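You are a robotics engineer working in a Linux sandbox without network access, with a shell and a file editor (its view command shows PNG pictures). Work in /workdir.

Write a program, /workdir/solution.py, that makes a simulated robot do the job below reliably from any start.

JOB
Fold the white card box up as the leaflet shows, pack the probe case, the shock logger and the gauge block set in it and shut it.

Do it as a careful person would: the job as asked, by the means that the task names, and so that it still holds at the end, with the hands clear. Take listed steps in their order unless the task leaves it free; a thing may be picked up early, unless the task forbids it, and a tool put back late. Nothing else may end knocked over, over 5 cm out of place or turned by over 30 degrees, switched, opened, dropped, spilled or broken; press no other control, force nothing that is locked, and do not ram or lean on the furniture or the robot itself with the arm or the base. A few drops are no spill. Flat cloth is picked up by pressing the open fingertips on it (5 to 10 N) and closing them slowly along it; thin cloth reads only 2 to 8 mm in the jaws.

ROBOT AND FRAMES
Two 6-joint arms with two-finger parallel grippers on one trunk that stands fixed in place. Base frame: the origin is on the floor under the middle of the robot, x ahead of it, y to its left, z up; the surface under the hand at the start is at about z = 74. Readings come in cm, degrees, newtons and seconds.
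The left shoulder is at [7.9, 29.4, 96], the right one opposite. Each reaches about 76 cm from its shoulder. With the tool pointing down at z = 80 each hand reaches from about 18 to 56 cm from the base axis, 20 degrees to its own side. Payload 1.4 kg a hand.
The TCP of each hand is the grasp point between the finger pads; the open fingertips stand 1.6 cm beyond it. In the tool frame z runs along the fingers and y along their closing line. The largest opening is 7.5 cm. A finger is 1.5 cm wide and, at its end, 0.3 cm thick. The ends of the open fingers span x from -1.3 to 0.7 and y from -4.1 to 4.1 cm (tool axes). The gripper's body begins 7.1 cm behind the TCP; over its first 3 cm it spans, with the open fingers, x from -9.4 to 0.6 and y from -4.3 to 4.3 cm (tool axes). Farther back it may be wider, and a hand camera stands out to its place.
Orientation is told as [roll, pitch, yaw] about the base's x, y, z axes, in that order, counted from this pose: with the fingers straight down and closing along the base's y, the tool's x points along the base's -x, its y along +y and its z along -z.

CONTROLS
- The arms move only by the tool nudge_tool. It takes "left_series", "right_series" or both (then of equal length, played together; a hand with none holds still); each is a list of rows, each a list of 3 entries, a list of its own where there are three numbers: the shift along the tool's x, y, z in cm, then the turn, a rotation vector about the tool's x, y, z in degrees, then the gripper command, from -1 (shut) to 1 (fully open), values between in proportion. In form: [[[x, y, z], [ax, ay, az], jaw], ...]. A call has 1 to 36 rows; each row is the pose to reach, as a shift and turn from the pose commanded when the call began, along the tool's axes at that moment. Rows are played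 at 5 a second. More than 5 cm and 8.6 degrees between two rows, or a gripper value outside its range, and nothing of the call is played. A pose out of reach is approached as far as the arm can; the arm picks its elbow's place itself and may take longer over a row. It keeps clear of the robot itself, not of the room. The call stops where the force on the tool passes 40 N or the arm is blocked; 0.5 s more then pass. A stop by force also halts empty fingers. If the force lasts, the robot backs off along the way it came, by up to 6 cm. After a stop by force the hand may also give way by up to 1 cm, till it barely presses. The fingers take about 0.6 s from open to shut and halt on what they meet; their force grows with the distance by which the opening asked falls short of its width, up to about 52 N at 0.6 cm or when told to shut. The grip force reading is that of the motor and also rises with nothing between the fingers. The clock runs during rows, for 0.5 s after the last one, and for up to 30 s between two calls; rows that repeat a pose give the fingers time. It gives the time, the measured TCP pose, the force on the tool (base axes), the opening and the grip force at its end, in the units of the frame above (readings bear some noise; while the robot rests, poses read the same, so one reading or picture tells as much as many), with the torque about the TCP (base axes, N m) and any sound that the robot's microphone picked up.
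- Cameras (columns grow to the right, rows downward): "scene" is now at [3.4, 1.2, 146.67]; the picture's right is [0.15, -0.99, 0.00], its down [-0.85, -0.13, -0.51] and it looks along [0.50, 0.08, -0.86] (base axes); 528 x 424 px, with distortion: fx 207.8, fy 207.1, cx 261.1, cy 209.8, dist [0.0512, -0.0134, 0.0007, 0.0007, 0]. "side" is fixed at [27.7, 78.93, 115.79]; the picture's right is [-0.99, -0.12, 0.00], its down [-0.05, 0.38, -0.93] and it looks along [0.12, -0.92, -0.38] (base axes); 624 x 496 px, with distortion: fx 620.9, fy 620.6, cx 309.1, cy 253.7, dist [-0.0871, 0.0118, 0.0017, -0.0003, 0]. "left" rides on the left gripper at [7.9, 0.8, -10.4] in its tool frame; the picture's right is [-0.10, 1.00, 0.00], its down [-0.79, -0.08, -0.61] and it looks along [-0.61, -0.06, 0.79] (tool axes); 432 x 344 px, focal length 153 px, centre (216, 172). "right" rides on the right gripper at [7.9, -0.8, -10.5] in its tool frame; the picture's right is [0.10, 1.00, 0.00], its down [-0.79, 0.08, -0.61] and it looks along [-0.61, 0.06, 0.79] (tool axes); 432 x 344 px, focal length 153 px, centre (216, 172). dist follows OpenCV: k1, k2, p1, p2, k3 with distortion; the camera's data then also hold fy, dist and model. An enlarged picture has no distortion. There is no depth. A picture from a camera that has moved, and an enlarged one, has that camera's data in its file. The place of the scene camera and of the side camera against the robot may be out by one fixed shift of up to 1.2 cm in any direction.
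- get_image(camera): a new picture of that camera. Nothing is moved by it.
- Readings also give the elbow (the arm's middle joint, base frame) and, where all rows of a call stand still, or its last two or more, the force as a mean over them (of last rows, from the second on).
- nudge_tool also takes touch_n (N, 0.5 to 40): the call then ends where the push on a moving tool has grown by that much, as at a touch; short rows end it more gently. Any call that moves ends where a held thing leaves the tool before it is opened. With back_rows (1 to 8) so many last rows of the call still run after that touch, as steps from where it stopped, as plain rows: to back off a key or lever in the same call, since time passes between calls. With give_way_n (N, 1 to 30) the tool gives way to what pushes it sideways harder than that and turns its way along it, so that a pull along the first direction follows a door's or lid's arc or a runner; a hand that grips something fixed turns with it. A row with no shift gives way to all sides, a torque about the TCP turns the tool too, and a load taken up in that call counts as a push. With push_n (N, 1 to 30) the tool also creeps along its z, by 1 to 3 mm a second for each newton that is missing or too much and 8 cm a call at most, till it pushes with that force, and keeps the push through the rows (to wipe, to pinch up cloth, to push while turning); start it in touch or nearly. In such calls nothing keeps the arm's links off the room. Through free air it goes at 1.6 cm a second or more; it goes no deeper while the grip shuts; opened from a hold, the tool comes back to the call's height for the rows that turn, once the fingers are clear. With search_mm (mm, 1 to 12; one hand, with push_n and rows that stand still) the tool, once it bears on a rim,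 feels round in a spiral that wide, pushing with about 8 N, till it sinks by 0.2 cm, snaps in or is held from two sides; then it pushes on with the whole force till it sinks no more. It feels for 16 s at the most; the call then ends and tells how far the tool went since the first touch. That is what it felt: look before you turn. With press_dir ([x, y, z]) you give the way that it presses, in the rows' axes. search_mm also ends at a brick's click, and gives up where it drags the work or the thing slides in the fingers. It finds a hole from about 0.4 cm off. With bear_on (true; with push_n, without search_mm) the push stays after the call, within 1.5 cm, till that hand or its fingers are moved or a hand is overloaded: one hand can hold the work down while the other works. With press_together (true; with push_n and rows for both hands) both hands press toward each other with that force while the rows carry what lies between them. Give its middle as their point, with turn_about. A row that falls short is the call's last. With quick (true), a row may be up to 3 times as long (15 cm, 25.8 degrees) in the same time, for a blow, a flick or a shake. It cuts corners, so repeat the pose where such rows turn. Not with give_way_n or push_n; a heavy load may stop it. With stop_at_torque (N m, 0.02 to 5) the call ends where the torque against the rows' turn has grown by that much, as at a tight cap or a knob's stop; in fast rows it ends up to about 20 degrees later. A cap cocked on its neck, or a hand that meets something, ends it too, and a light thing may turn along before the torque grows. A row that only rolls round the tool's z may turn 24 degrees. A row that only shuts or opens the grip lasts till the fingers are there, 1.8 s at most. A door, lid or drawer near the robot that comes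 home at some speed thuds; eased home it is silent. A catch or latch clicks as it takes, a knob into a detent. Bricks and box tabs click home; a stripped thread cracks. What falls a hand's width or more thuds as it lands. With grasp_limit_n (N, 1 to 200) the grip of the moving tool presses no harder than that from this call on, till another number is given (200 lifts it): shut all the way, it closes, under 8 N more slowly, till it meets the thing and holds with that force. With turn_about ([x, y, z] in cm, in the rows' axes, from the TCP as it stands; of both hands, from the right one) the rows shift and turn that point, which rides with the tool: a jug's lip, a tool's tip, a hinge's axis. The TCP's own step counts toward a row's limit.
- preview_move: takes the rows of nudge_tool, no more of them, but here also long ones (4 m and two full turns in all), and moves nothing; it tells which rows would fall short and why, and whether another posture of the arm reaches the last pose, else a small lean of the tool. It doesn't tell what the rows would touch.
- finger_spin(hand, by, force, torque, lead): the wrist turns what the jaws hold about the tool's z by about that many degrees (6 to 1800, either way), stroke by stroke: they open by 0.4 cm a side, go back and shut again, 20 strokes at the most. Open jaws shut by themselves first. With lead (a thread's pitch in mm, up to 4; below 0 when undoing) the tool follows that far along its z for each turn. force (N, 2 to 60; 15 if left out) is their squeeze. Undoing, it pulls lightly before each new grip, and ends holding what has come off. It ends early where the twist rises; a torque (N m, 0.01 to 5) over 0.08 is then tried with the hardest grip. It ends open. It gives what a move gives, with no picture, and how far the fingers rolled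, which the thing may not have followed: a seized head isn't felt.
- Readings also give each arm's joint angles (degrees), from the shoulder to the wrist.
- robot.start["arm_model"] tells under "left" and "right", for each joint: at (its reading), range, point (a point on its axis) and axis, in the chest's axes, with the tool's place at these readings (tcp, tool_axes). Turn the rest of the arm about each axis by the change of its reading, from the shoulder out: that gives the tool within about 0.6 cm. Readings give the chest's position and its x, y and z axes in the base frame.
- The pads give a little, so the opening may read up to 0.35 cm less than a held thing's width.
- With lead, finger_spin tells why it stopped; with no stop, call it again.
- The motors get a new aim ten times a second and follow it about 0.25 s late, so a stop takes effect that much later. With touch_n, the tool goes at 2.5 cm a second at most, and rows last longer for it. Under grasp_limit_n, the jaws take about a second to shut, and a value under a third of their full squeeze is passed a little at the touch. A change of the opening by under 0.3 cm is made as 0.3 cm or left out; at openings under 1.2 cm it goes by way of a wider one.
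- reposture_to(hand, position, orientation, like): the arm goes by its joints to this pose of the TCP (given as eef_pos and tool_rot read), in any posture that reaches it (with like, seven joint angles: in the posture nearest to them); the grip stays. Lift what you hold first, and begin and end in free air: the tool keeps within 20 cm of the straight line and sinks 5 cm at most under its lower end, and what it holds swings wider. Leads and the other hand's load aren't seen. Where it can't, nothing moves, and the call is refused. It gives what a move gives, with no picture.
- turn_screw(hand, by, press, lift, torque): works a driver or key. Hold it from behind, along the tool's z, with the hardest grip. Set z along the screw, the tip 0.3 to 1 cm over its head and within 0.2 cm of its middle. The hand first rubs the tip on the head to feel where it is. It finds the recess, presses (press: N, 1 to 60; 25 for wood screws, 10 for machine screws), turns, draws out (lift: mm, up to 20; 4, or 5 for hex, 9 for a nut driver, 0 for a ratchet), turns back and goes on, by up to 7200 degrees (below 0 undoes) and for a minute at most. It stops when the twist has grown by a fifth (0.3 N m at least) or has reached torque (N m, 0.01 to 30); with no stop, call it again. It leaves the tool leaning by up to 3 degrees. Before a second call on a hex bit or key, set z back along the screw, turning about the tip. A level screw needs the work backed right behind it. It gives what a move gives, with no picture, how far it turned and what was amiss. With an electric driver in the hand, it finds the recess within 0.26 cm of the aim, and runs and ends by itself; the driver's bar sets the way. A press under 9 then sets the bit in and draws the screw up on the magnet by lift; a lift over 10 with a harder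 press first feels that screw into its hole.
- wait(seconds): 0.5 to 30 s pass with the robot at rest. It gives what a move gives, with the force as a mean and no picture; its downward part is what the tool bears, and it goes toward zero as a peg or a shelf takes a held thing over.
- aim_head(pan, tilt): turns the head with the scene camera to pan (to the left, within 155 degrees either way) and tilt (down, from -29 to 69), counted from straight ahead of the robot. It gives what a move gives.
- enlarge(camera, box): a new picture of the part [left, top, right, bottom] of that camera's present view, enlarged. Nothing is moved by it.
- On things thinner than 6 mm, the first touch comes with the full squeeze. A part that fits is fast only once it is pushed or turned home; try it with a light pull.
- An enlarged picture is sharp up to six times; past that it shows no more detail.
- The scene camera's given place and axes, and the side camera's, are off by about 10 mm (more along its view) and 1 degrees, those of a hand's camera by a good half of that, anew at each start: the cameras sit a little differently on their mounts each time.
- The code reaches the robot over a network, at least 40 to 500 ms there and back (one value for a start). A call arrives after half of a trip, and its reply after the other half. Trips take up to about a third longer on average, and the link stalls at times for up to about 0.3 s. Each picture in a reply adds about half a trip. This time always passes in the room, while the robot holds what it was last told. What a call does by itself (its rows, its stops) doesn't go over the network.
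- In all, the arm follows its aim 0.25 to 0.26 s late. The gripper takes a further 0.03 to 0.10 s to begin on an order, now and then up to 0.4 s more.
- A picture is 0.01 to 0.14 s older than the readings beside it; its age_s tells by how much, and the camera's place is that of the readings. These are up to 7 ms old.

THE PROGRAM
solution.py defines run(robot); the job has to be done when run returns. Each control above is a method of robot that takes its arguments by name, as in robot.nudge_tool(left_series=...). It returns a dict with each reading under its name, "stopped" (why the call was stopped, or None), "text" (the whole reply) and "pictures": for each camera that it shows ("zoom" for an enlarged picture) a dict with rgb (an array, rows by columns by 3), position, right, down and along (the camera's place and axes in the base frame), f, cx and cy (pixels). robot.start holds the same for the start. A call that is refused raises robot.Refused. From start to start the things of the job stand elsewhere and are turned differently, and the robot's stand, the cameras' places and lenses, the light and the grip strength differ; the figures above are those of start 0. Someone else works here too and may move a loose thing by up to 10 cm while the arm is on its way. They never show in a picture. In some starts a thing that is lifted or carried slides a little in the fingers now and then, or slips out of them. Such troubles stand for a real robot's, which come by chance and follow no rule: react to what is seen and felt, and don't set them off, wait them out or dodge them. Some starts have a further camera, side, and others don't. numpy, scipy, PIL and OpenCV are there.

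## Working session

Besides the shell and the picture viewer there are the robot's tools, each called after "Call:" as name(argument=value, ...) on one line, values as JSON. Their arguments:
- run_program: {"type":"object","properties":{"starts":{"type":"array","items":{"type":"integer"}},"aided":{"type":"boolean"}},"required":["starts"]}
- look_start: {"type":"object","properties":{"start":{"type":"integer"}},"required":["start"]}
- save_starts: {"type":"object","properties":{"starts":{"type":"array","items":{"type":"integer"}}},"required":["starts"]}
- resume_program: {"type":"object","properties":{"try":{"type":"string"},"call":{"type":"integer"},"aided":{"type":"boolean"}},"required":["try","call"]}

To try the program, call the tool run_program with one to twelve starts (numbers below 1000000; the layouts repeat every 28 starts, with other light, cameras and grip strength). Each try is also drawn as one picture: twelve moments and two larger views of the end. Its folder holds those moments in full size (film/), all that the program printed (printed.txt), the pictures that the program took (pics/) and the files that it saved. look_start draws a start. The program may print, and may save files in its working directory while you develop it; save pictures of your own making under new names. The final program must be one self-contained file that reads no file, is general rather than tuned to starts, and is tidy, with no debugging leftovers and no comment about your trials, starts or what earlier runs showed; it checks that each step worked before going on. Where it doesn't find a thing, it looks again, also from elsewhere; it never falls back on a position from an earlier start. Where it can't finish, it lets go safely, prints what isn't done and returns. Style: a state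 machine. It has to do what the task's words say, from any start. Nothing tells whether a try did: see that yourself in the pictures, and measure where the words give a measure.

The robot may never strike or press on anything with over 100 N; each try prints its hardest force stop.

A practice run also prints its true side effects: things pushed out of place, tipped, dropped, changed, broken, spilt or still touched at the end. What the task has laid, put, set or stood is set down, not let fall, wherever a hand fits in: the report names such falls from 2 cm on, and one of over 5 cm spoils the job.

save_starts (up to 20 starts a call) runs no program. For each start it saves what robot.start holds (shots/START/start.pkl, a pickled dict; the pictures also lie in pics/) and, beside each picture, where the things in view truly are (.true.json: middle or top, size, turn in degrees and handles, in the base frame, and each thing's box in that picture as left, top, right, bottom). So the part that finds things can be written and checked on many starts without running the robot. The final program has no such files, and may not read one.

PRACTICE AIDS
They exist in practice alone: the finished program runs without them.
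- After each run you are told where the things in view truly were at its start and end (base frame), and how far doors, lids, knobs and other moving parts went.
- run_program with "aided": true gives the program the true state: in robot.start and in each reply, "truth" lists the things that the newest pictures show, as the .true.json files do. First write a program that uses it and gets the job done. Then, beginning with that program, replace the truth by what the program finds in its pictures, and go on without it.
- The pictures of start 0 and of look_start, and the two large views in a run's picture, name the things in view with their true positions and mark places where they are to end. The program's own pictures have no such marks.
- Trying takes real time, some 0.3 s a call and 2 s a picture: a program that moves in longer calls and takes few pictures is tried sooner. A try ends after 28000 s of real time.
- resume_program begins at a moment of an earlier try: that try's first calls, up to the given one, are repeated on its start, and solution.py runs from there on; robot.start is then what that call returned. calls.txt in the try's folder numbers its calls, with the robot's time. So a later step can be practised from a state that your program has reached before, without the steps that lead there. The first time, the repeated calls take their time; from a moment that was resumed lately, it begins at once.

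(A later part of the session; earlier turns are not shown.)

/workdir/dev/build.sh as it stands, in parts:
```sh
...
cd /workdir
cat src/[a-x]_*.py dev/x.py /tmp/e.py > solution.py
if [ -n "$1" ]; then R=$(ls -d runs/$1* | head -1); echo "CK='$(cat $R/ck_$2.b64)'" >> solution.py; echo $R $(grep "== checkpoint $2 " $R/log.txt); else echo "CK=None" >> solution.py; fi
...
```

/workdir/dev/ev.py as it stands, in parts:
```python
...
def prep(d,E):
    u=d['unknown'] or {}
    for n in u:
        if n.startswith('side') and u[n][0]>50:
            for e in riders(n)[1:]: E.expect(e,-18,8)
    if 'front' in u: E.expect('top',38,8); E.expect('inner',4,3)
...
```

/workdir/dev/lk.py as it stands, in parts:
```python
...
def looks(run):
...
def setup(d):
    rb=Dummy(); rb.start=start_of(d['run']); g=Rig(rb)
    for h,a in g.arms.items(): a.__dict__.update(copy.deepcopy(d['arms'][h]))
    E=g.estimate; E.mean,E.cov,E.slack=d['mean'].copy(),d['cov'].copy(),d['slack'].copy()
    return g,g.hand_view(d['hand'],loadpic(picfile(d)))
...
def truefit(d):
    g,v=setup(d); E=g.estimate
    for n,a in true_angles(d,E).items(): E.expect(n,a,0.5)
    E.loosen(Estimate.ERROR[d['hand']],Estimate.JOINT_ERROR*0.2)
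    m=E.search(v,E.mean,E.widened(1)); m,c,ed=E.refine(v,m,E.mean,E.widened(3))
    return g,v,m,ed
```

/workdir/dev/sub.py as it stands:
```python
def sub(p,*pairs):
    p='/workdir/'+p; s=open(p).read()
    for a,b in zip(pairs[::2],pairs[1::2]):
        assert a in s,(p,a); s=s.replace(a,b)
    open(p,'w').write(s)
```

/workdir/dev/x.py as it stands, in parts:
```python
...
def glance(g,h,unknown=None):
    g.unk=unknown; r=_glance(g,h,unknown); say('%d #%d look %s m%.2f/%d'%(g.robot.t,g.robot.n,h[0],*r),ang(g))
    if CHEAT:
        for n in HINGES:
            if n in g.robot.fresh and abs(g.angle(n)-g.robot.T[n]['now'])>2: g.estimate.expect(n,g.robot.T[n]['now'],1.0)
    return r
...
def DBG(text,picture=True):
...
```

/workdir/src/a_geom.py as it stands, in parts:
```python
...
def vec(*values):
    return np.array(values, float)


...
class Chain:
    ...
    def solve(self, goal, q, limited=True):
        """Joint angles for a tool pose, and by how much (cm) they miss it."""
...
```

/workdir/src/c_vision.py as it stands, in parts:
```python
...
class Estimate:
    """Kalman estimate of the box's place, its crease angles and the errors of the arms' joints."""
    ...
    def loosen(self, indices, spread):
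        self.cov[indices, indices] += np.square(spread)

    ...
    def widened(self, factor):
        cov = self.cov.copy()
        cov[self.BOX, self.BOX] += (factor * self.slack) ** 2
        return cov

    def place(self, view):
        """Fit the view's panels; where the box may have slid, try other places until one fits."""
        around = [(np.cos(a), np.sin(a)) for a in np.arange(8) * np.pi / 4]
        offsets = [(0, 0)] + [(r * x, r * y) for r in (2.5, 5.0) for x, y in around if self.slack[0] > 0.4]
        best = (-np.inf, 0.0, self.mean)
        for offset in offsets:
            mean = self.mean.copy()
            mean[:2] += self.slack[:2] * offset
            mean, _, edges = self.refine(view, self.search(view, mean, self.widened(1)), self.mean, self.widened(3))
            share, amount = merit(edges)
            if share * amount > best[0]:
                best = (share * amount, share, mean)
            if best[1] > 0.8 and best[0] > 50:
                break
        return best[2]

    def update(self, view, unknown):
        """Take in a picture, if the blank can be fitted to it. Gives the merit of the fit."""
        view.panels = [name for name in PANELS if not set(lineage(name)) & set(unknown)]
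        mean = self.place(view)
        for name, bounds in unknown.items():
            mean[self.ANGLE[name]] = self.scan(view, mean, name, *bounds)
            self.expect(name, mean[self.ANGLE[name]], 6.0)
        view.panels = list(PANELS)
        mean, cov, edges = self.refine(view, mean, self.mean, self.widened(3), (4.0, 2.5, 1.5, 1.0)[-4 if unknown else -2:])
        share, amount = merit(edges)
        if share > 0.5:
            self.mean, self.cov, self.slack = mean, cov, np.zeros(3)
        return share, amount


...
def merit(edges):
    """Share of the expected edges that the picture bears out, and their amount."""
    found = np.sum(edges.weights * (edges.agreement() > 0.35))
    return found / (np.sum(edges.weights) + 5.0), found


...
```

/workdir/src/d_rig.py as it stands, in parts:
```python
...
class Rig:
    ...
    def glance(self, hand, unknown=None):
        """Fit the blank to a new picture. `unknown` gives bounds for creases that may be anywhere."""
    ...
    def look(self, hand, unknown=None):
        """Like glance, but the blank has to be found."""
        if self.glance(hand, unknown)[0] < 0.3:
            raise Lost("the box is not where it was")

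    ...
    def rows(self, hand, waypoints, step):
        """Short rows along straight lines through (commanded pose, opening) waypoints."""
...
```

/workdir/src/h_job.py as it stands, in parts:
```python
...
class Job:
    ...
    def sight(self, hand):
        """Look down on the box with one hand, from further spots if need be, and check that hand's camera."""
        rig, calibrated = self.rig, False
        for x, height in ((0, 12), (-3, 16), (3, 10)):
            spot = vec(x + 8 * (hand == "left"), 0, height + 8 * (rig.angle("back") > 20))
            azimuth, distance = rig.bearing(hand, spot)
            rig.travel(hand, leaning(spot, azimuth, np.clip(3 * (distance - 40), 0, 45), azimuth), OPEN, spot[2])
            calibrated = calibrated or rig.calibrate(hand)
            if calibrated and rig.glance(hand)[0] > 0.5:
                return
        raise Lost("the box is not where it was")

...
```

```bash
cd /workdir; awk '/checkpoint raise_front_wall/{on=1} on' runs/083_start16/log.txt | cut -c1-230 | head -60; ls runs | tail -8
```

```text
== checkpoint raise_front_wall call 203 t 487 real 746
487 #203 place front: [ 36.5 -18.3  83.8] 6.1 -> [ 38. -18.  84.] 5.8
494 #205 look r m0.70/120 box 37.0 -18.3 y83 t0 (-0.2 +0.2 +1)| T=23? I=3? s+=85 fe+=89 be+=-12 s-=88 fe-=86 be-=-24
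495 #207 look r m0.59/75 box 37.0 -18.3 y83 t0 (-0.2 +0.2 +1)| T=23? I=3? s+=85 fe+=89 be+=-12 s-=88 fe-=86 be-=-24
502 #210 look l m0.46/79 box 37.0 -18.3 y83 t0 (-0.2 +0.2 +1)| T=23 I=3 s+=85 fe+=89? be+=-12 s-=88 fe-=86 be-=-24
516 #219 lifted: l [4.8 3.1 5.4] [4.8 3.1 5.4] w0.0 g42 F[2 0 5] r [-5.4  3.   0.5] [-5.3 -3.   0.5] w6.0 g0 F[-1  0 19]  F=90(0) T=74(23) I=13(3) s+=87 fe+=96(90) be+=-12 s-=88 fe-=90(87) be-=-24
524 #223 look l m0.43/135 box 37.0 -18.3 y83 t0 (-0.2 +0.2 +1)| F=51(33) T=40(34) I=4 s+=87 fe+=90 be+=-12 s-=89 fe-=87 be-=-24
== checkpoint roll_inner_wall call 223 t 524 real 806
531 #227 roll 47: l [11.2  2.7  5.2] [8.3 2.7 8. ] w4.0 g0 F[1 1 1] r [-5.4  3.   0.5] [-5.3 -3.   0.5] w6.0 g0 F[-2 -1 20]  F=71(51) T=43 I=4 s+=87 fe+=90 be+=-12 s-=88 fe-=88 be-=-24
533 #229 roll 56: l [9.5 2.8 3.4] [5.6 2.7 7.5] w5.7 g0 F[1 0 2] r [-5.4  3.   0.5] [-5.3 -3.   0.5] w6.0 g0 F[-2  0 19]  F=82(51) T=56(40) I=6(3) s+=87 fe+=90 be+=-12 s-=88 fe-=89 be-=-24
536 #231 roll 84: l [8.9 2.8 1.6] [4.5 2.7 6.1] w6.3 g1 F[0 0 3] r [-5.4  3.   0.5] [-5.3 -2.9  0.5] w6.0 g0 F[-2  0 20]  F=86(51) T=71(40) I=9(3) s+=87 fe+=90 be+=-12 s-=88 fe-=89 be-=-24
538 #233 roll 100: l [8.6 2.8 1.4] [4.6 2.8 5.2] w5.4 g1 F[0 0 3] r [-5.4  3.   0.5] [-5.3 -2.9  0.5] w6.0 g0 F[-1  0 19]  F=85(51) T=81(40) I=12(3) s+=87 fe+=91 be+=-12 s-=88 fe-=89 be-=-24
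540 #235 roll 115: l [8.5 2.8 1.5] [5.  2.8 4.1] w4.4 g2 F[1 1 4] r [-5.4  3.   0.5] [-5.3 -2.9  0.5] w6.0 g0 F[-2  0 19]  F=88(51) T=95(40) I=13(3) s+=90(86) fe+=92 be+=-12 s-=90 fe-=90(87) be-=-24
   >> #236 stopped in row 3 (left hand): the held thing left the tool; the commanded pose is now the measured one
543 #238 roll 130: l [8.3 2.9 1.9] [5.2 2.8 3.7] w3.6 g2 F[3 1 6] r [-5.5  3.1  0.5] [-5.4 -2.8  0.5] w6.0 g0 F[-3 -2 21]  F=88(51) T=98(40) I=21(3) s+=91(86) fe+=90 be+=-12 s-=90 fe-=90(87) be-=-24
   >> #239 stopped in row 4 (left hand): the held thing left the tool; the commanded pose is now the measured one
547 #241 roll 145: l [8.4 2.8 2.2] [5.7 2.8 3.4] w2.9 g4 F[2 0 5] r [-5.4  3.   0.5] [-5.4 -3.   0.5] w6.0 g0 F[-2 -1 20]  F=88(51) T=97(40) I=35(3) s+=91(86) fe+=90 be+=-12 s-=90 fe-=90 be-=-24
   >> #242 stopped in row 5 (left hand): the held thing left the tool; the commanded pose is now the measured one
551 #244 roll 160: l [8.2 2.8 2.4] [6.3 2.8 2.9] w1.9 g5 F[ 1 -1  3] r [-5.6  2.9  0.5] [-5.6 -3.1  0.5] w6.0 g0 F[ 0  0 22]  F=89(51) T=97(40) I=59(3) s+=90(86) fe+=90 be+=-12 s-=90 fe-=90 be-=-24
556 #246 squeezed: l [8.  2.8 2.9] [6.4 2.8 2.9] w1.6 g56 F[4 1 4] r [-5.6  2.9  0.5] [-5.5 -3.1  0.5] w6.0 g0 F[-1 -1 21]  F=90(51) T=95(40) I=64(3) s+=90(86) fe+=90 be+=-12 s-=90 fe-=90 be-=-24
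561 #249 look l m0.39/68 box 37.1 -18.3 y83 t0 (-0.3 +0.2 +1)| F=51 T=57 I=34 s+=88 fe+=89 be+=-12 s-=90 fe-=88 be-=-24
561 #250 TROUBLE the inner wall does not go over: l [17.5  3.3  9.4] [10.4  3.2 12. ] w7.5 g0 F[-2 -3 -1] r [-5.5  2.9  0.5] [-5.5 -3.1  0.5] w6.0 g0 F[-1 -1 21]  F=51 T=57 I=34 s+=88 fe+=89 be+=-12 s-=90 fe-=88 be-=-24
571 #255 survey [ 39.6 -18.8  83. ] 0.90
580 #262 recovery failed: r [ 6.2 -0.9 10.3] [-0.3 -4.5 10.3] w7.5 g0 F[-1  2  0]  F=51 T=57 I=34 s+=88 fe+=89 be+=-12 s-=90 fe-=87 be-=-24
586 #266 survey [ 39.6 -18.8  83. ] 0.90
594 #273 recovery failed: r [ 6.1 -0.9 10.4] [-0.5 -4.5 10.4] w7.5 g0 F[ 0 -1  2]  F=51 T=57 I=34 s+=88 fe+=89 be+=-12 s-=90 fe-=87 be-=-24
601 #277 survey [ 39.6 -18.8  83. ] 0.90
610 #284 recovery failed: r [ 6.1 -1.1 10.3] [-0.4 -4.8 10.4] w7.5 g0 F[ 0 -1  0]  F=51 T=57 I=34 s+=88 fe+=89 be+=-12 s-=90 fe-=87 be-=-24
real 937 t 610
082_start16
082_start18
082_start27
082_start8
083_start0
083_start16
083_start18
083_start27
```

```bash
cd /workdir; cat dev/lk.py dev/ev.py; cat dev/sub.py
```

```text
"""offline replay of looks"""
import glob,pickle,zlib,base64,json,time,copy,os
exec(open('/workdir/dev/sv.py').read().split("if __name__")[0])
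for f in sorted(glob.glob('/workdir/src/[d-x]_*.py')): exec(open(f).read())
def DBG(*a): pass
class Dummy: pass
def looks(run):
    out=[]; f=open('/workdir/runs/%s/looks.pkl'%run,'rb')
    while True:
        try: out.append(pickle.load(f))
        except EOFError: break
    for h in ('left','right'):
        fs=sorted(glob.glob('/workdir/runs/%s/pics/*_%s.png'%(run,h)),key=lambda f:int(os.path.basename(f).split('_')[0]))[1:]
        own=[d for d in out if d['hand']==h]
        if len(fs)!=len(own): print('count differs',run,h,len(fs),len(own))
        for d,f in zip(own,fs): d['file']=f[:-4]
    for d in out: d['run']=run
    return out
_start={}
def start_of(run):
    if run not in _start:
        f=sorted(glob.glob('/workdir/runs/%s/ck_*.b64'%run))[0]
        import io
        class U(pickle.Unpickler):
            def find_class(s,m,n):
                try: return super().find_class(m,n)
                except Exception: return object
        _start[run]=U(io.BytesIO(zlib.decompress(base64.b64decode(open(f).read())))).load()['start']
    return _start[run]
def picfile(d):
    return d.get('file')
def setup(d):
    rb=Dummy(); rb.start=start_of(d['run']); g=Rig(rb)
    for h,a in g.arms.items(): a.__dict__.update(copy.deepcopy(d['arms'][h]))
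    E=g.estimate; E.mean,E.cov,E.slack=d['mean'].copy(),d['cov'].copy(),d['slack'].copy()
    return g,g.hand_view(d['hand'],loadpic(picfile(d)))
def true_angles(d,E):
    return {n:d['T'][n]['now'] if n in d['T'] else E.angles()[n] for n in HINGES}
def overlay(view,edges,scale=2):
    im=cv2.resize(view.rgb[...,::-1].astype(np.uint8),None,fx=scale,fy=scale,interpolation=cv2.INTER_CUBIC)
    for p,a in zip(edges.pixels,edges.agreement()):
        cv2.circle(im,tuple(((p+0.5)*scale).astype(int).tolist()),1,(0,200,0) if a>0.35 else (0,0,255),-1)
    return im
def truefit(d):
    g,v=setup(d); E=g.estimate
    for n,a in true_angles(d,E).items(): E.expect(n,a,0.5)
    E.loosen(Estimate.ERROR[d['hand']],Estimate.JOINT_ERROR*0.2)
    m=E.search(v,E.mean,E.widened(1)); m,c,ed=E.refine(v,m,E.mean,E.widened(3))
    return g,v,m,ed
exec(open('/workdir/dev/lk.py').read())
ABB={'side+':'s+','side-':'s-','front ear+':'fe+','front ear-':'fe-','back ear+':'be+','back ear-':'be-','front':'F','top':'T','inner':'I','back':'B','lid':'L','flap':'fl','wing+':'w+','wing-':'w-'}
def prep(d,E):
    u=d['unknown'] or {}
    for n in u:
        if n.startswith('side') and u[n][0]>50:
            for e in riders(n)[1:]: E.expect(e,-18,8)
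    if 'front' in u: E.expect('top',38,8); E.expect('inner',4,3)
for run in sys.argv[1:]:
    L=looks(run); ms=[]; t0=time.time()
    for d in L:
        if d['unknown']=='goods': continue
        g,v=setup(d); E=g.estimate; h=d['hand']; arm=g.arms[h]
        E.loosen(Estimate.ERROR[h],Estimate.JOINT_ERROR*min(0.3,0.08+np.abs(arm.q-arm.seen_at).max()/200))
        for n in HINGES:
            if E.angles()[n]>20: E.loosen([E.ANGLE[n]],2.0)
        prep(d,E); E0=copy.deepcopy(E)
        r=E.update(v,d['unknown'] or {}); tip=apply(g.local(h),TIP); A=E.angles(); TA=true_angles(d,E)
        for n,a in TA.items(): E0.expect(n,a,0.5)
        m,c,ed=E0.refine(v,E0.mean*0+np.r_[E.mean[:3],E0.mean[3:17],E.mean[17:]],E0.mean,E0.widened(3),(3,1.5,1)); E0.mean=m; g.estimate=E0; ref=apply(g.local(h),TIP)
        bad={n:A[n]-TA[n] for n in HINGES if n in d['fresh'] and (abs(A[n]-TA[n])>3.5 or n in (d['unknown'] or {}))}
        ms.append(r[0]); b=d['T']['white card box']
        if bad or r[0]<0.65 or np.abs(tip-ref).max()>0.25: print(d['n'],h[0],d['by'][-1][:9],'m%.2f/%d'%r,'ref %.2f'%merit(ed)[0],(tip-ref).round(1),' '.join('%s=%d%+d'%(ABB[n],round(TA[n]),round(e)) for n,e in bad.items()))
    print(run,'merit',np.percentile(ms,[0,10,50]),'%.2f s/look'%((time.time()-t0)/len(L)))
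def sub(p,*pairs):
    p='/workdir/'+p; s=open(p).read()
    for a,b in zip(pairs[::2],pairs[1::2]):
        assert a in s,(p,a); s=s.replace(a,b)
    open(p,'w').write(s)
```

```bash
cd /workdir; cat > dev/fl.py <<'E'
exec(open('/workdir/dev/lk.py').read())
rs=np.random.default_rng(1)
for run in sys.argv[1:]:
    L=[d for d in looks(run) if d['unknown'] in (None,{})][2::4]; rows=[]
    for d in L:
        g,v,m,ed=truefit(d)
        if merit(ed)[0]<0.5: continue
        for dist in (1,2.5,5,9):
            g,v=setup(d); E=g.estimate; E.mean=m.copy(); a=rs.uniform(0,6.28); E.mean[:3]+=dist*np.cos(a),dist*np.sin(a),rs.normal()*dist
            E.slack[:]=0; E.loosen(Estimate.ERROR[d['hand']],Estimate.JOINT_ERROR*0.15); E0=copy.deepcopy(E); t0=time.time()
            r=E.update(v,{}); e1=np.linalg.norm(E.mean[:2]-m[:2])
            r2=(0,0); e2=0
            if r[0]<0.6:
                E=E0; E.slack[:]=1.5,1.5,4; r2=E.update(v,{}); e2=np.linalg.norm(E.mean[:2]-m[:2])
            rows.append((dist,r[0],e1,r2[0],e2,time.time()-t0))
    R=np.array(rows)
    for dist in (1,2.5,5,9):
        X=R[R[:,0]==dist]; print(run,dist,'first:',' '.join('%.2f%s'%(x[1],'' if x[2]<0.5 else 'x' if x[1]<0.5 else 'X') for x in X),'| 2nd:',' '.join('%.2f%s'%(x[3],'' if x[4]<0.5 else 'x' if x[3]<0.5 else 'X') for x in X if x[1]<0.6),'%.1fs'%X[:,5].mean())
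E
export OMP_NUM_THREADS=1 OPENBLAS_NUM_THREADS=1; (python3 dev/fl.py 083_start16 > /tmp/f1.txt 2>&1 &  python3 dev/fl.py 083_start0 >/tmp/f2.txt 2>&1; wait); cat /tmp/f1.txt /tmp/f2.txt
```

```text
083_start16 1 first: 0.94X 0.81X 0.75X 0.47x 0.70X 0.91 0.65X 0.84X 0.68X 0.88X | 2nd: 0.86 0.1s
083_start16 2.5 first: 0.80X 0.48x 0.64X 0.20x 0.47x 0.55X 0.68X 0.77X 0.40x 0.73X | 2nd: 0.83 0.86 0.95 0.91 0.65 0.2s
083_start16 5 first: 0.28x 0.02x 0.31x 0.22x 0.00x 0.05x 0.18x 0.09x 0.24x 0.05x | 2nd: 0.95 0.83 0.91 0.86 0.95 0.91 0.79 0.87 0.65 0.90 0.5s
083_start16 9 first: 0.03x 0.08x 0.06x 0.03x 0.02x 0.27x 0.17x 0.21x 0.18x 0.07x | 2nd: 0.95 0.83 0.91 0.68X 0.94 0.91 0.79 0.90 0.65 0.90 0.7s
083_start0 1 first: 0.91X 0.34x 0.93X 0.57X 0.79X 0.42x 0.51X 0.71X 0.79X | 2nd: 0.89 0.95 0.70 0.77 0.3s
083_start0 2.5 first: 0.22x 0.55X 0.65X 0.00x 0.54X 0.41x 0.25x 0.09x 0.39x | 2nd: 0.96 0.89 0.81X 0.86 0.70 0.77 0.80 0.85 0.5s
083_start0 5 first: 0.14x 0.06x 0.56X 0.01x 0.04x 0.11x 0.16x 0.02x 0.12x | 2nd: 0.96 0.89 0.96 0.95 0.86 0.70 0.77 0.80 0.85 0.6s
083_start0 9 first: 0.00x 0.07x 0.09x 0.03x 0.00x 0.20x 0.00x 0.21x 0.11x | 2nd: 0.96 0.89 0.96 0.95 0.86 0.70 0.75 0.79 0.80X 0.9s
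```

```bash
cd /workdir; python3 - <<'E'
exec(open('/workdir/dev/sub.py').read())
sub('src/c_vision.py','''    def update(self, view, unknown):
        """Take in a picture, if the blank can be fitted to it. Gives the merit of the fit."""
        view.panels''','''    def fit(self, view, unknown):
        """The state that suits a picture and its covariance, the merit of the fit, and how far the arm would be off."""
        view.panels''','''        share, amount = merit(edges)
        if share > 0.5:
            self.mean, self.cov, self.slack = mean, cov, np.zeros(3)
        return share, amount
''','''        own = np.r_[self.BOX, self.ERROR[view.source]]
        step = (mean - self.mean)[own]
        return mean, cov, merit(edges)[0], step @ np.linalg.solve(self.widened(3)[np.ix_(own, own)], step)

    def update(self, view, unknown):
        """Take in a picture, if the blank can be fitted to it, if need be as one that was moved. Gives the merit."""
        mean, cov, share, surprise = self.fit(view, unknown)
        DBG("surprise %.0f %.2f" % (surprise, share), False)
        if (share < 0.65 or surprise > 30) and self.slack[0] < 1.5:
            slack, self.slack = self.slack, vec(1.5, 1.5, 4)
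            moved = self.fit(view, unknown)
            self.slack = slack
            if moved[2] > share + (0.1 if surprise < 30 else -0.03):
                mean, cov, share, _ = moved
        if share > 0.5:
            self.mean, self.cov, self.slack = mean, cov, np.zeros(3)
        return share
''')
sub('src/d_rig.py','if self.glance(hand, unknown)[0] < 0.3:','if self.glance(hand, unknown) < 0.42:')
sub('src/h_job.py','rig.glance(hand)[0] > 0.5','rig.glance(hand) > 0.6')
sub('dev/x.py',"m%.2f/%d'%(g.robot.t,g.robot.n,h[0],*r)","m%.2f'%(g.robot.t,g.robot.n,h[0],r)")
sub('dev/ev.py',"r=E.update(v,d['unknown'] or {});","r=(E.update(v,d['unknown'] or {}),SUR[-1]);","def prep(d,E):","SUR=[]\ndef DBG(t,p): SUR.append(float(t.split()[1]))\ndef prep(d,E):","r[0]<0.65 or","r[0]<0.65 or r[1]>20 or","ms,[0,10,50])","ms,[0,10,50]),np.percentile(SUR,[50,90,100])")
sub('dev/fl.py',"r=E.update(v,{}); e1","r=(E.update(v,{}),SUR[-1]); e1","if r[0]<0.6:","if 0:","rs=np","SUR=[]\ndef DBG(t,p): SUR.append(float(t.split()[1]))\nrs=np","r2=(0,0); e2=0","r2=(r[1],0); e2=0","'| 2nd:',' '.join('%.2f%s'%(x[3],'' if x[4]<0.5 else 'x' if x[3]<0.5 else 'X') for x in X if x[1]<0.6)","X[:,3]")
E
export OMP_NUM_THREADS=1 OPENBLAS_NUM_THREADS=1; (python3 dev/fl.py 083_start16 083_start0 > /tmp/f1.txt 2>&1 &  python3 dev/ev.py 083_start0 083_start16 083_start18 083_start27 >/tmp/f2.txt 2>&1; wait); cat /tmp/f1.txt; awk '{split($4,a,"/"); if (a[2]>20 || /merit/) print}' /tmp/f2.txt
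```

```text
083_start16 1 first: 0.94X 0.81X 0.75X 0.86 0.70X 0.91 0.65X 0.84X 0.68X 0.88X [ 2.  7.  9.  5.  1.  9.  3.  6.  4. 10.] 0.1s
083_start16 2.5 first: 0.80X 0.83 0.91 0.86 0.95 0.91 0.68X 0.90 0.65 0.90 [13.  2.  5.  0.  3.  9.  5. 57.  7. 43.] 0.3s
083_start16 5 first: 0.95 0.83 0.91 0.86 0.95 0.91 0.79 0.87 0.65 0.90 [ 2.  0.  0. 18.  0.  0.  0.  0. 20.  0.] 0.5s
083_start16 9 first: 0.95 0.83 0.91 0.67X 0.95 0.91 0.79 0.90 0.65 0.90 [0. 0. 0. 0. 0. 8. 0. 0. 0. 0.] 0.7s
083_start0 1 first: 0.96 0.72X 0.95X 0.84X 0.79X 0.70 0.77 0.70X 0.75X [0. 2. 9. 5. 5. 1. 3. 6. 0.] 0.3s
083_start0 2.5 first: 0.96 0.89 0.96 0.95 0.86 0.70 0.77 0.80 0.68X [ 2.  3.  2.  2. 47.  0.  0.  0.  1.] 0.5s
083_start0 5 first: 0.96 0.89 0.96 0.68X 0.86 0.70 0.77 0.75X 0.80X [1. 1. 0. 1. 0. 0. 1. 0. 1.] 0.5s
083_start0 9 first: 0.96 0.43x 0.96 0.95 0.86 0.70 0.77 0.74X 0.80X [1. 0. 1. 0. 0. 0. 0. 0. 0.] 0.8s
083_start0 merit [0.54 0.69 0.87] [0. 3. 6.] 0.35 s/look
083_start16 merit [0.37 0.68 0.9 ] [ 1.  3. 11.] 0.33 s/look
367 l drag m0.82/36 ref 0.82 [0.3 0.  0. ] 
083_start18 merit [0.72 0.78 0.9 ] [ 1.  3. 36.] 0.17 s/look
083_start27 merit [0.69 0.85 0.9 ] [ 1.  3. 36.] 0.16 s/look
```

```bash
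cd /workdir; python3 - <<'E'
exec(open('/workdir/dev/sub.py').read())
sub('src/c_vision.py','(share < 0.65 or surprise > 30)','(share < 0.82 or surprise > 10)','(0.1 if surprise < 30 else -0.03)','(0.08 if surprise < 10 else -0.02)')
E
export OMP_NUM_THREADS=1 OPENBLAS_NUM_THREADS=1; (python3 dev/fl.py 083_start16 083_start0 > /tmp/f1.txt 2>&1 &  python3 dev/ev.py 083_start0 083_start16 083_start18 083_start27 >/tmp/f2.txt 2>&1; wait); cut -c1-90 /tmp/f1.txt; grep -v '\[-\?0\.[012]\? \+-\?0\.[012]\? \+-\?0\.[012 ]\]' /tmp/f2.txt
```

```text
083_start16 1 first: 0.94X 0.81X 0.91 0.86 0.95 0.91 0.79 0.84X 0.68X 0.88X [ 2.  7.  9.  
083_start16 2.5 first: 0.95 0.83 0.91 0.86 0.95 0.91 0.79 0.90 0.65 0.90 [13.  2.  5.  0. 
083_start16 5 first: 0.95 0.83 0.91 0.86 0.95 0.91 0.79 0.87 0.65 0.90 [ 2.  0.  0. 18.  0
083_start16 9 first: 0.95 0.83 0.91 0.67X 0.95 0.91 0.79 0.90 0.65 0.90 [0. 0. 0. 0. 0. 8.
083_start0 1 first: 0.96 0.89 0.95X 0.84X 0.79X 0.70 0.77 0.80 0.85 [0. 2. 9. 5. 5. 1. 3. 
083_start0 2.5 first: 0.96 0.89 0.96 0.95 0.86 0.70 0.77 0.80 0.85 [ 2.  3.  2.  2. 47.  0
083_start0 5 first: 0.96 0.89 0.96 0.95 0.86 0.70 0.77 0.75X 0.80X [1. 1. 0. 1. 0. 0. 1. 0
083_start0 9 first: 0.96 0.43x 0.96 0.95 0.86 0.70 0.77 0.74X 0.80X [1. 0. 1. 0. 0. 0. 0. 
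25 r hover m0.96/0 ref 0.96 [-0. -0. -0.] s+=8-2
32 r hover m0.95/0 ref 0.95 [0. 0. 0.] s+=25-3
40 r hover m0.96/0 ref 0.96 [-0. -0.  0.] s+=41+0
48 r hover m0.90/0 ref 0.90 [ 0. -0. -0.] s+=71+0
60 r hover m0.88/0 ref 0.89 [ 0. -0.  0.] s+=89+0
69 r hover m0.96/0 ref 0.96 [ 0.   0.  -0.1] s-=6-6
76 r hover m0.96/0 ref 0.96 [0. 0. 0.] s-=22+0
91 r hover m0.90/0 ref 0.91 [ 0.   0.1 -0. ] s-=66+2
136 r hover m0.75/0 ref 0.75 [-0. -0. -0.] T=0-1
143 r hover m0.75/0 ref 0.77 [-0. -0. -0.] T=4-2
150 r hover m0.73/0 ref 0.75 [-0. -0. -0.] T=5-1
158 r hover m0.87/1 ref 0.88 [-0. -0.  0.] T=15+1
165 r hover m0.78/0 ref 0.79 [-0. -0.  0.] T=21+2
167 r stroke m0.77/2 ref 0.77 [-0.  -0.3 -0.1] 
172 r hover m0.82/1 ref 0.86 [ 0. -0. -0.] T=28+0
083_start0 merit [0.54 0.69 0.87] [0. 3. 6.] 0.59 s/look
36 r hover m0.97/0 ref 0.97 [ 0. -0. -0.] s+=14-7
44 r hover m0.93/0 ref 0.93 [0. 0. 0.] s+=30-1
53 r hover m0.95/0 ref 0.95 [ 0. -0.  0.] s+=15+1
60 r hover m0.95/0 ref 0.95 [ 0. -0.  0.] s+=25+0
69 r hover m0.89/1 ref 0.89 [ 0. -0.  0.] s+=71+0
81 r hover m0.91/0 ref 0.92 [ 0. -0.  0.] s+=88+1
90 r hover m0.97/0 ref 0.97 [ 0.  0. -0.] s-=12-3
97 r hover m0.97/0 ref 0.97 [-0.  0.  0.] s-=27+2
113 r hover m0.93/0 ref 0.93 [ 0.  0. -0.] s-=73+1
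171 l fold_ear m0.89/3 ref 0.85 [-0.3  0.1 -0. ] fe-=87+6
182 r hover m0.68/0 ref 0.70 [-0.  0.  0.] T=4-1
189 r hover m0.68/0 ref 0.67 [-0.  0.  0.] T=7+0
196 r hover m0.66/0 ref 0.69 [-0. -0.  0.] T=16+3
203 r hover m0.64/0 ref 0.65 [-0. -0.  0.] T=23+3
223 l watch_fro m0.52/0 ref 0.52 [-0.  0.  0.] F=51+0
249 l watch_fro m0.37/2 ref 0.74 [-0.  -0.4 -0. ] F=51-15 T=57-19 I=34-30
083_start16 merit [0.37 0.68 0.91] [ 1.  3. 11.] 0.62 s/look
66 r hover m0.97/0 ref 0.97 [-0. -0. -0.] s+=12-3
73 r hover m0.95/1 ref 0.95 [ 0.  0. -0.] s+=28-6
81 r hover m0.91/0 ref 0.91 [ 0. -0.  0.] s+=45+0
89 r hover m0.92/0 ref 0.93 [ 0. -0. -0.] s+=71+0
101 r hover m0.87/0 ref 0.89 [ 0. -0.  0.] s+=89+0
160 r hover m0.90/0 ref 0.89 [ 0.  0. -0.] s-=12-8
167 r hover m0.86/0 ref 0.85 [-0.  0.  0.] s-=28+1
183 r hover m0.91/1 ref 0.92 [ 0.   0.1 -0. ] s-=72+2
286 r hover m0.78/0 ref 0.77 [-0. -0. -0.] T=5-2
293 r hover m0.76/0 ref 0.76 [-0. -0.  0.] T=7+0
300 r hover m0.77/0 ref 0.75 [-0.  0.  0.] T=16+2
367 l drag m0.82/36 ref 0.82 [0.3 0.  0. ] 
083_start18 merit [0.72 0.78 0.9 ] [ 1.  3. 36.] 0.29 s/look
69 r hover m0.97/0 ref 0.97 [ 0. -0. -0.] s+=10-3
76 r hover m0.97/0 ref 0.97 [ 0. -0.  0.] s+=24-3
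85 r hover m0.90/0 ref 0.89 [ 0.1 -0.  -0. ] s+=68+0
97 r hover m0.91/0 ref 0.91 [ 0.1 -0.  -0. ] s+=88+0
151 r hover m0.96/0 ref 0.97 [-0.  0.  0.] s-=15-8
158 r hover m0.97/0 ref 0.97 [0. 0. 0.] s-=32+1
166 r hover m0.96/0 ref 0.96 [ 0.   0.1 -0. ] s-=67+1
231 l fold_ear m0.93/1 ref 0.93 [-0.3 -0.1 -0.1] fe+=89+8
314 l drag m0.86/2 ref 0.86 [-0.  0.  0.] s-=90+4
083_start27 merit [0.69 0.85 0.9 ] [ 1.  3. 36.] 0.17 s/look
```

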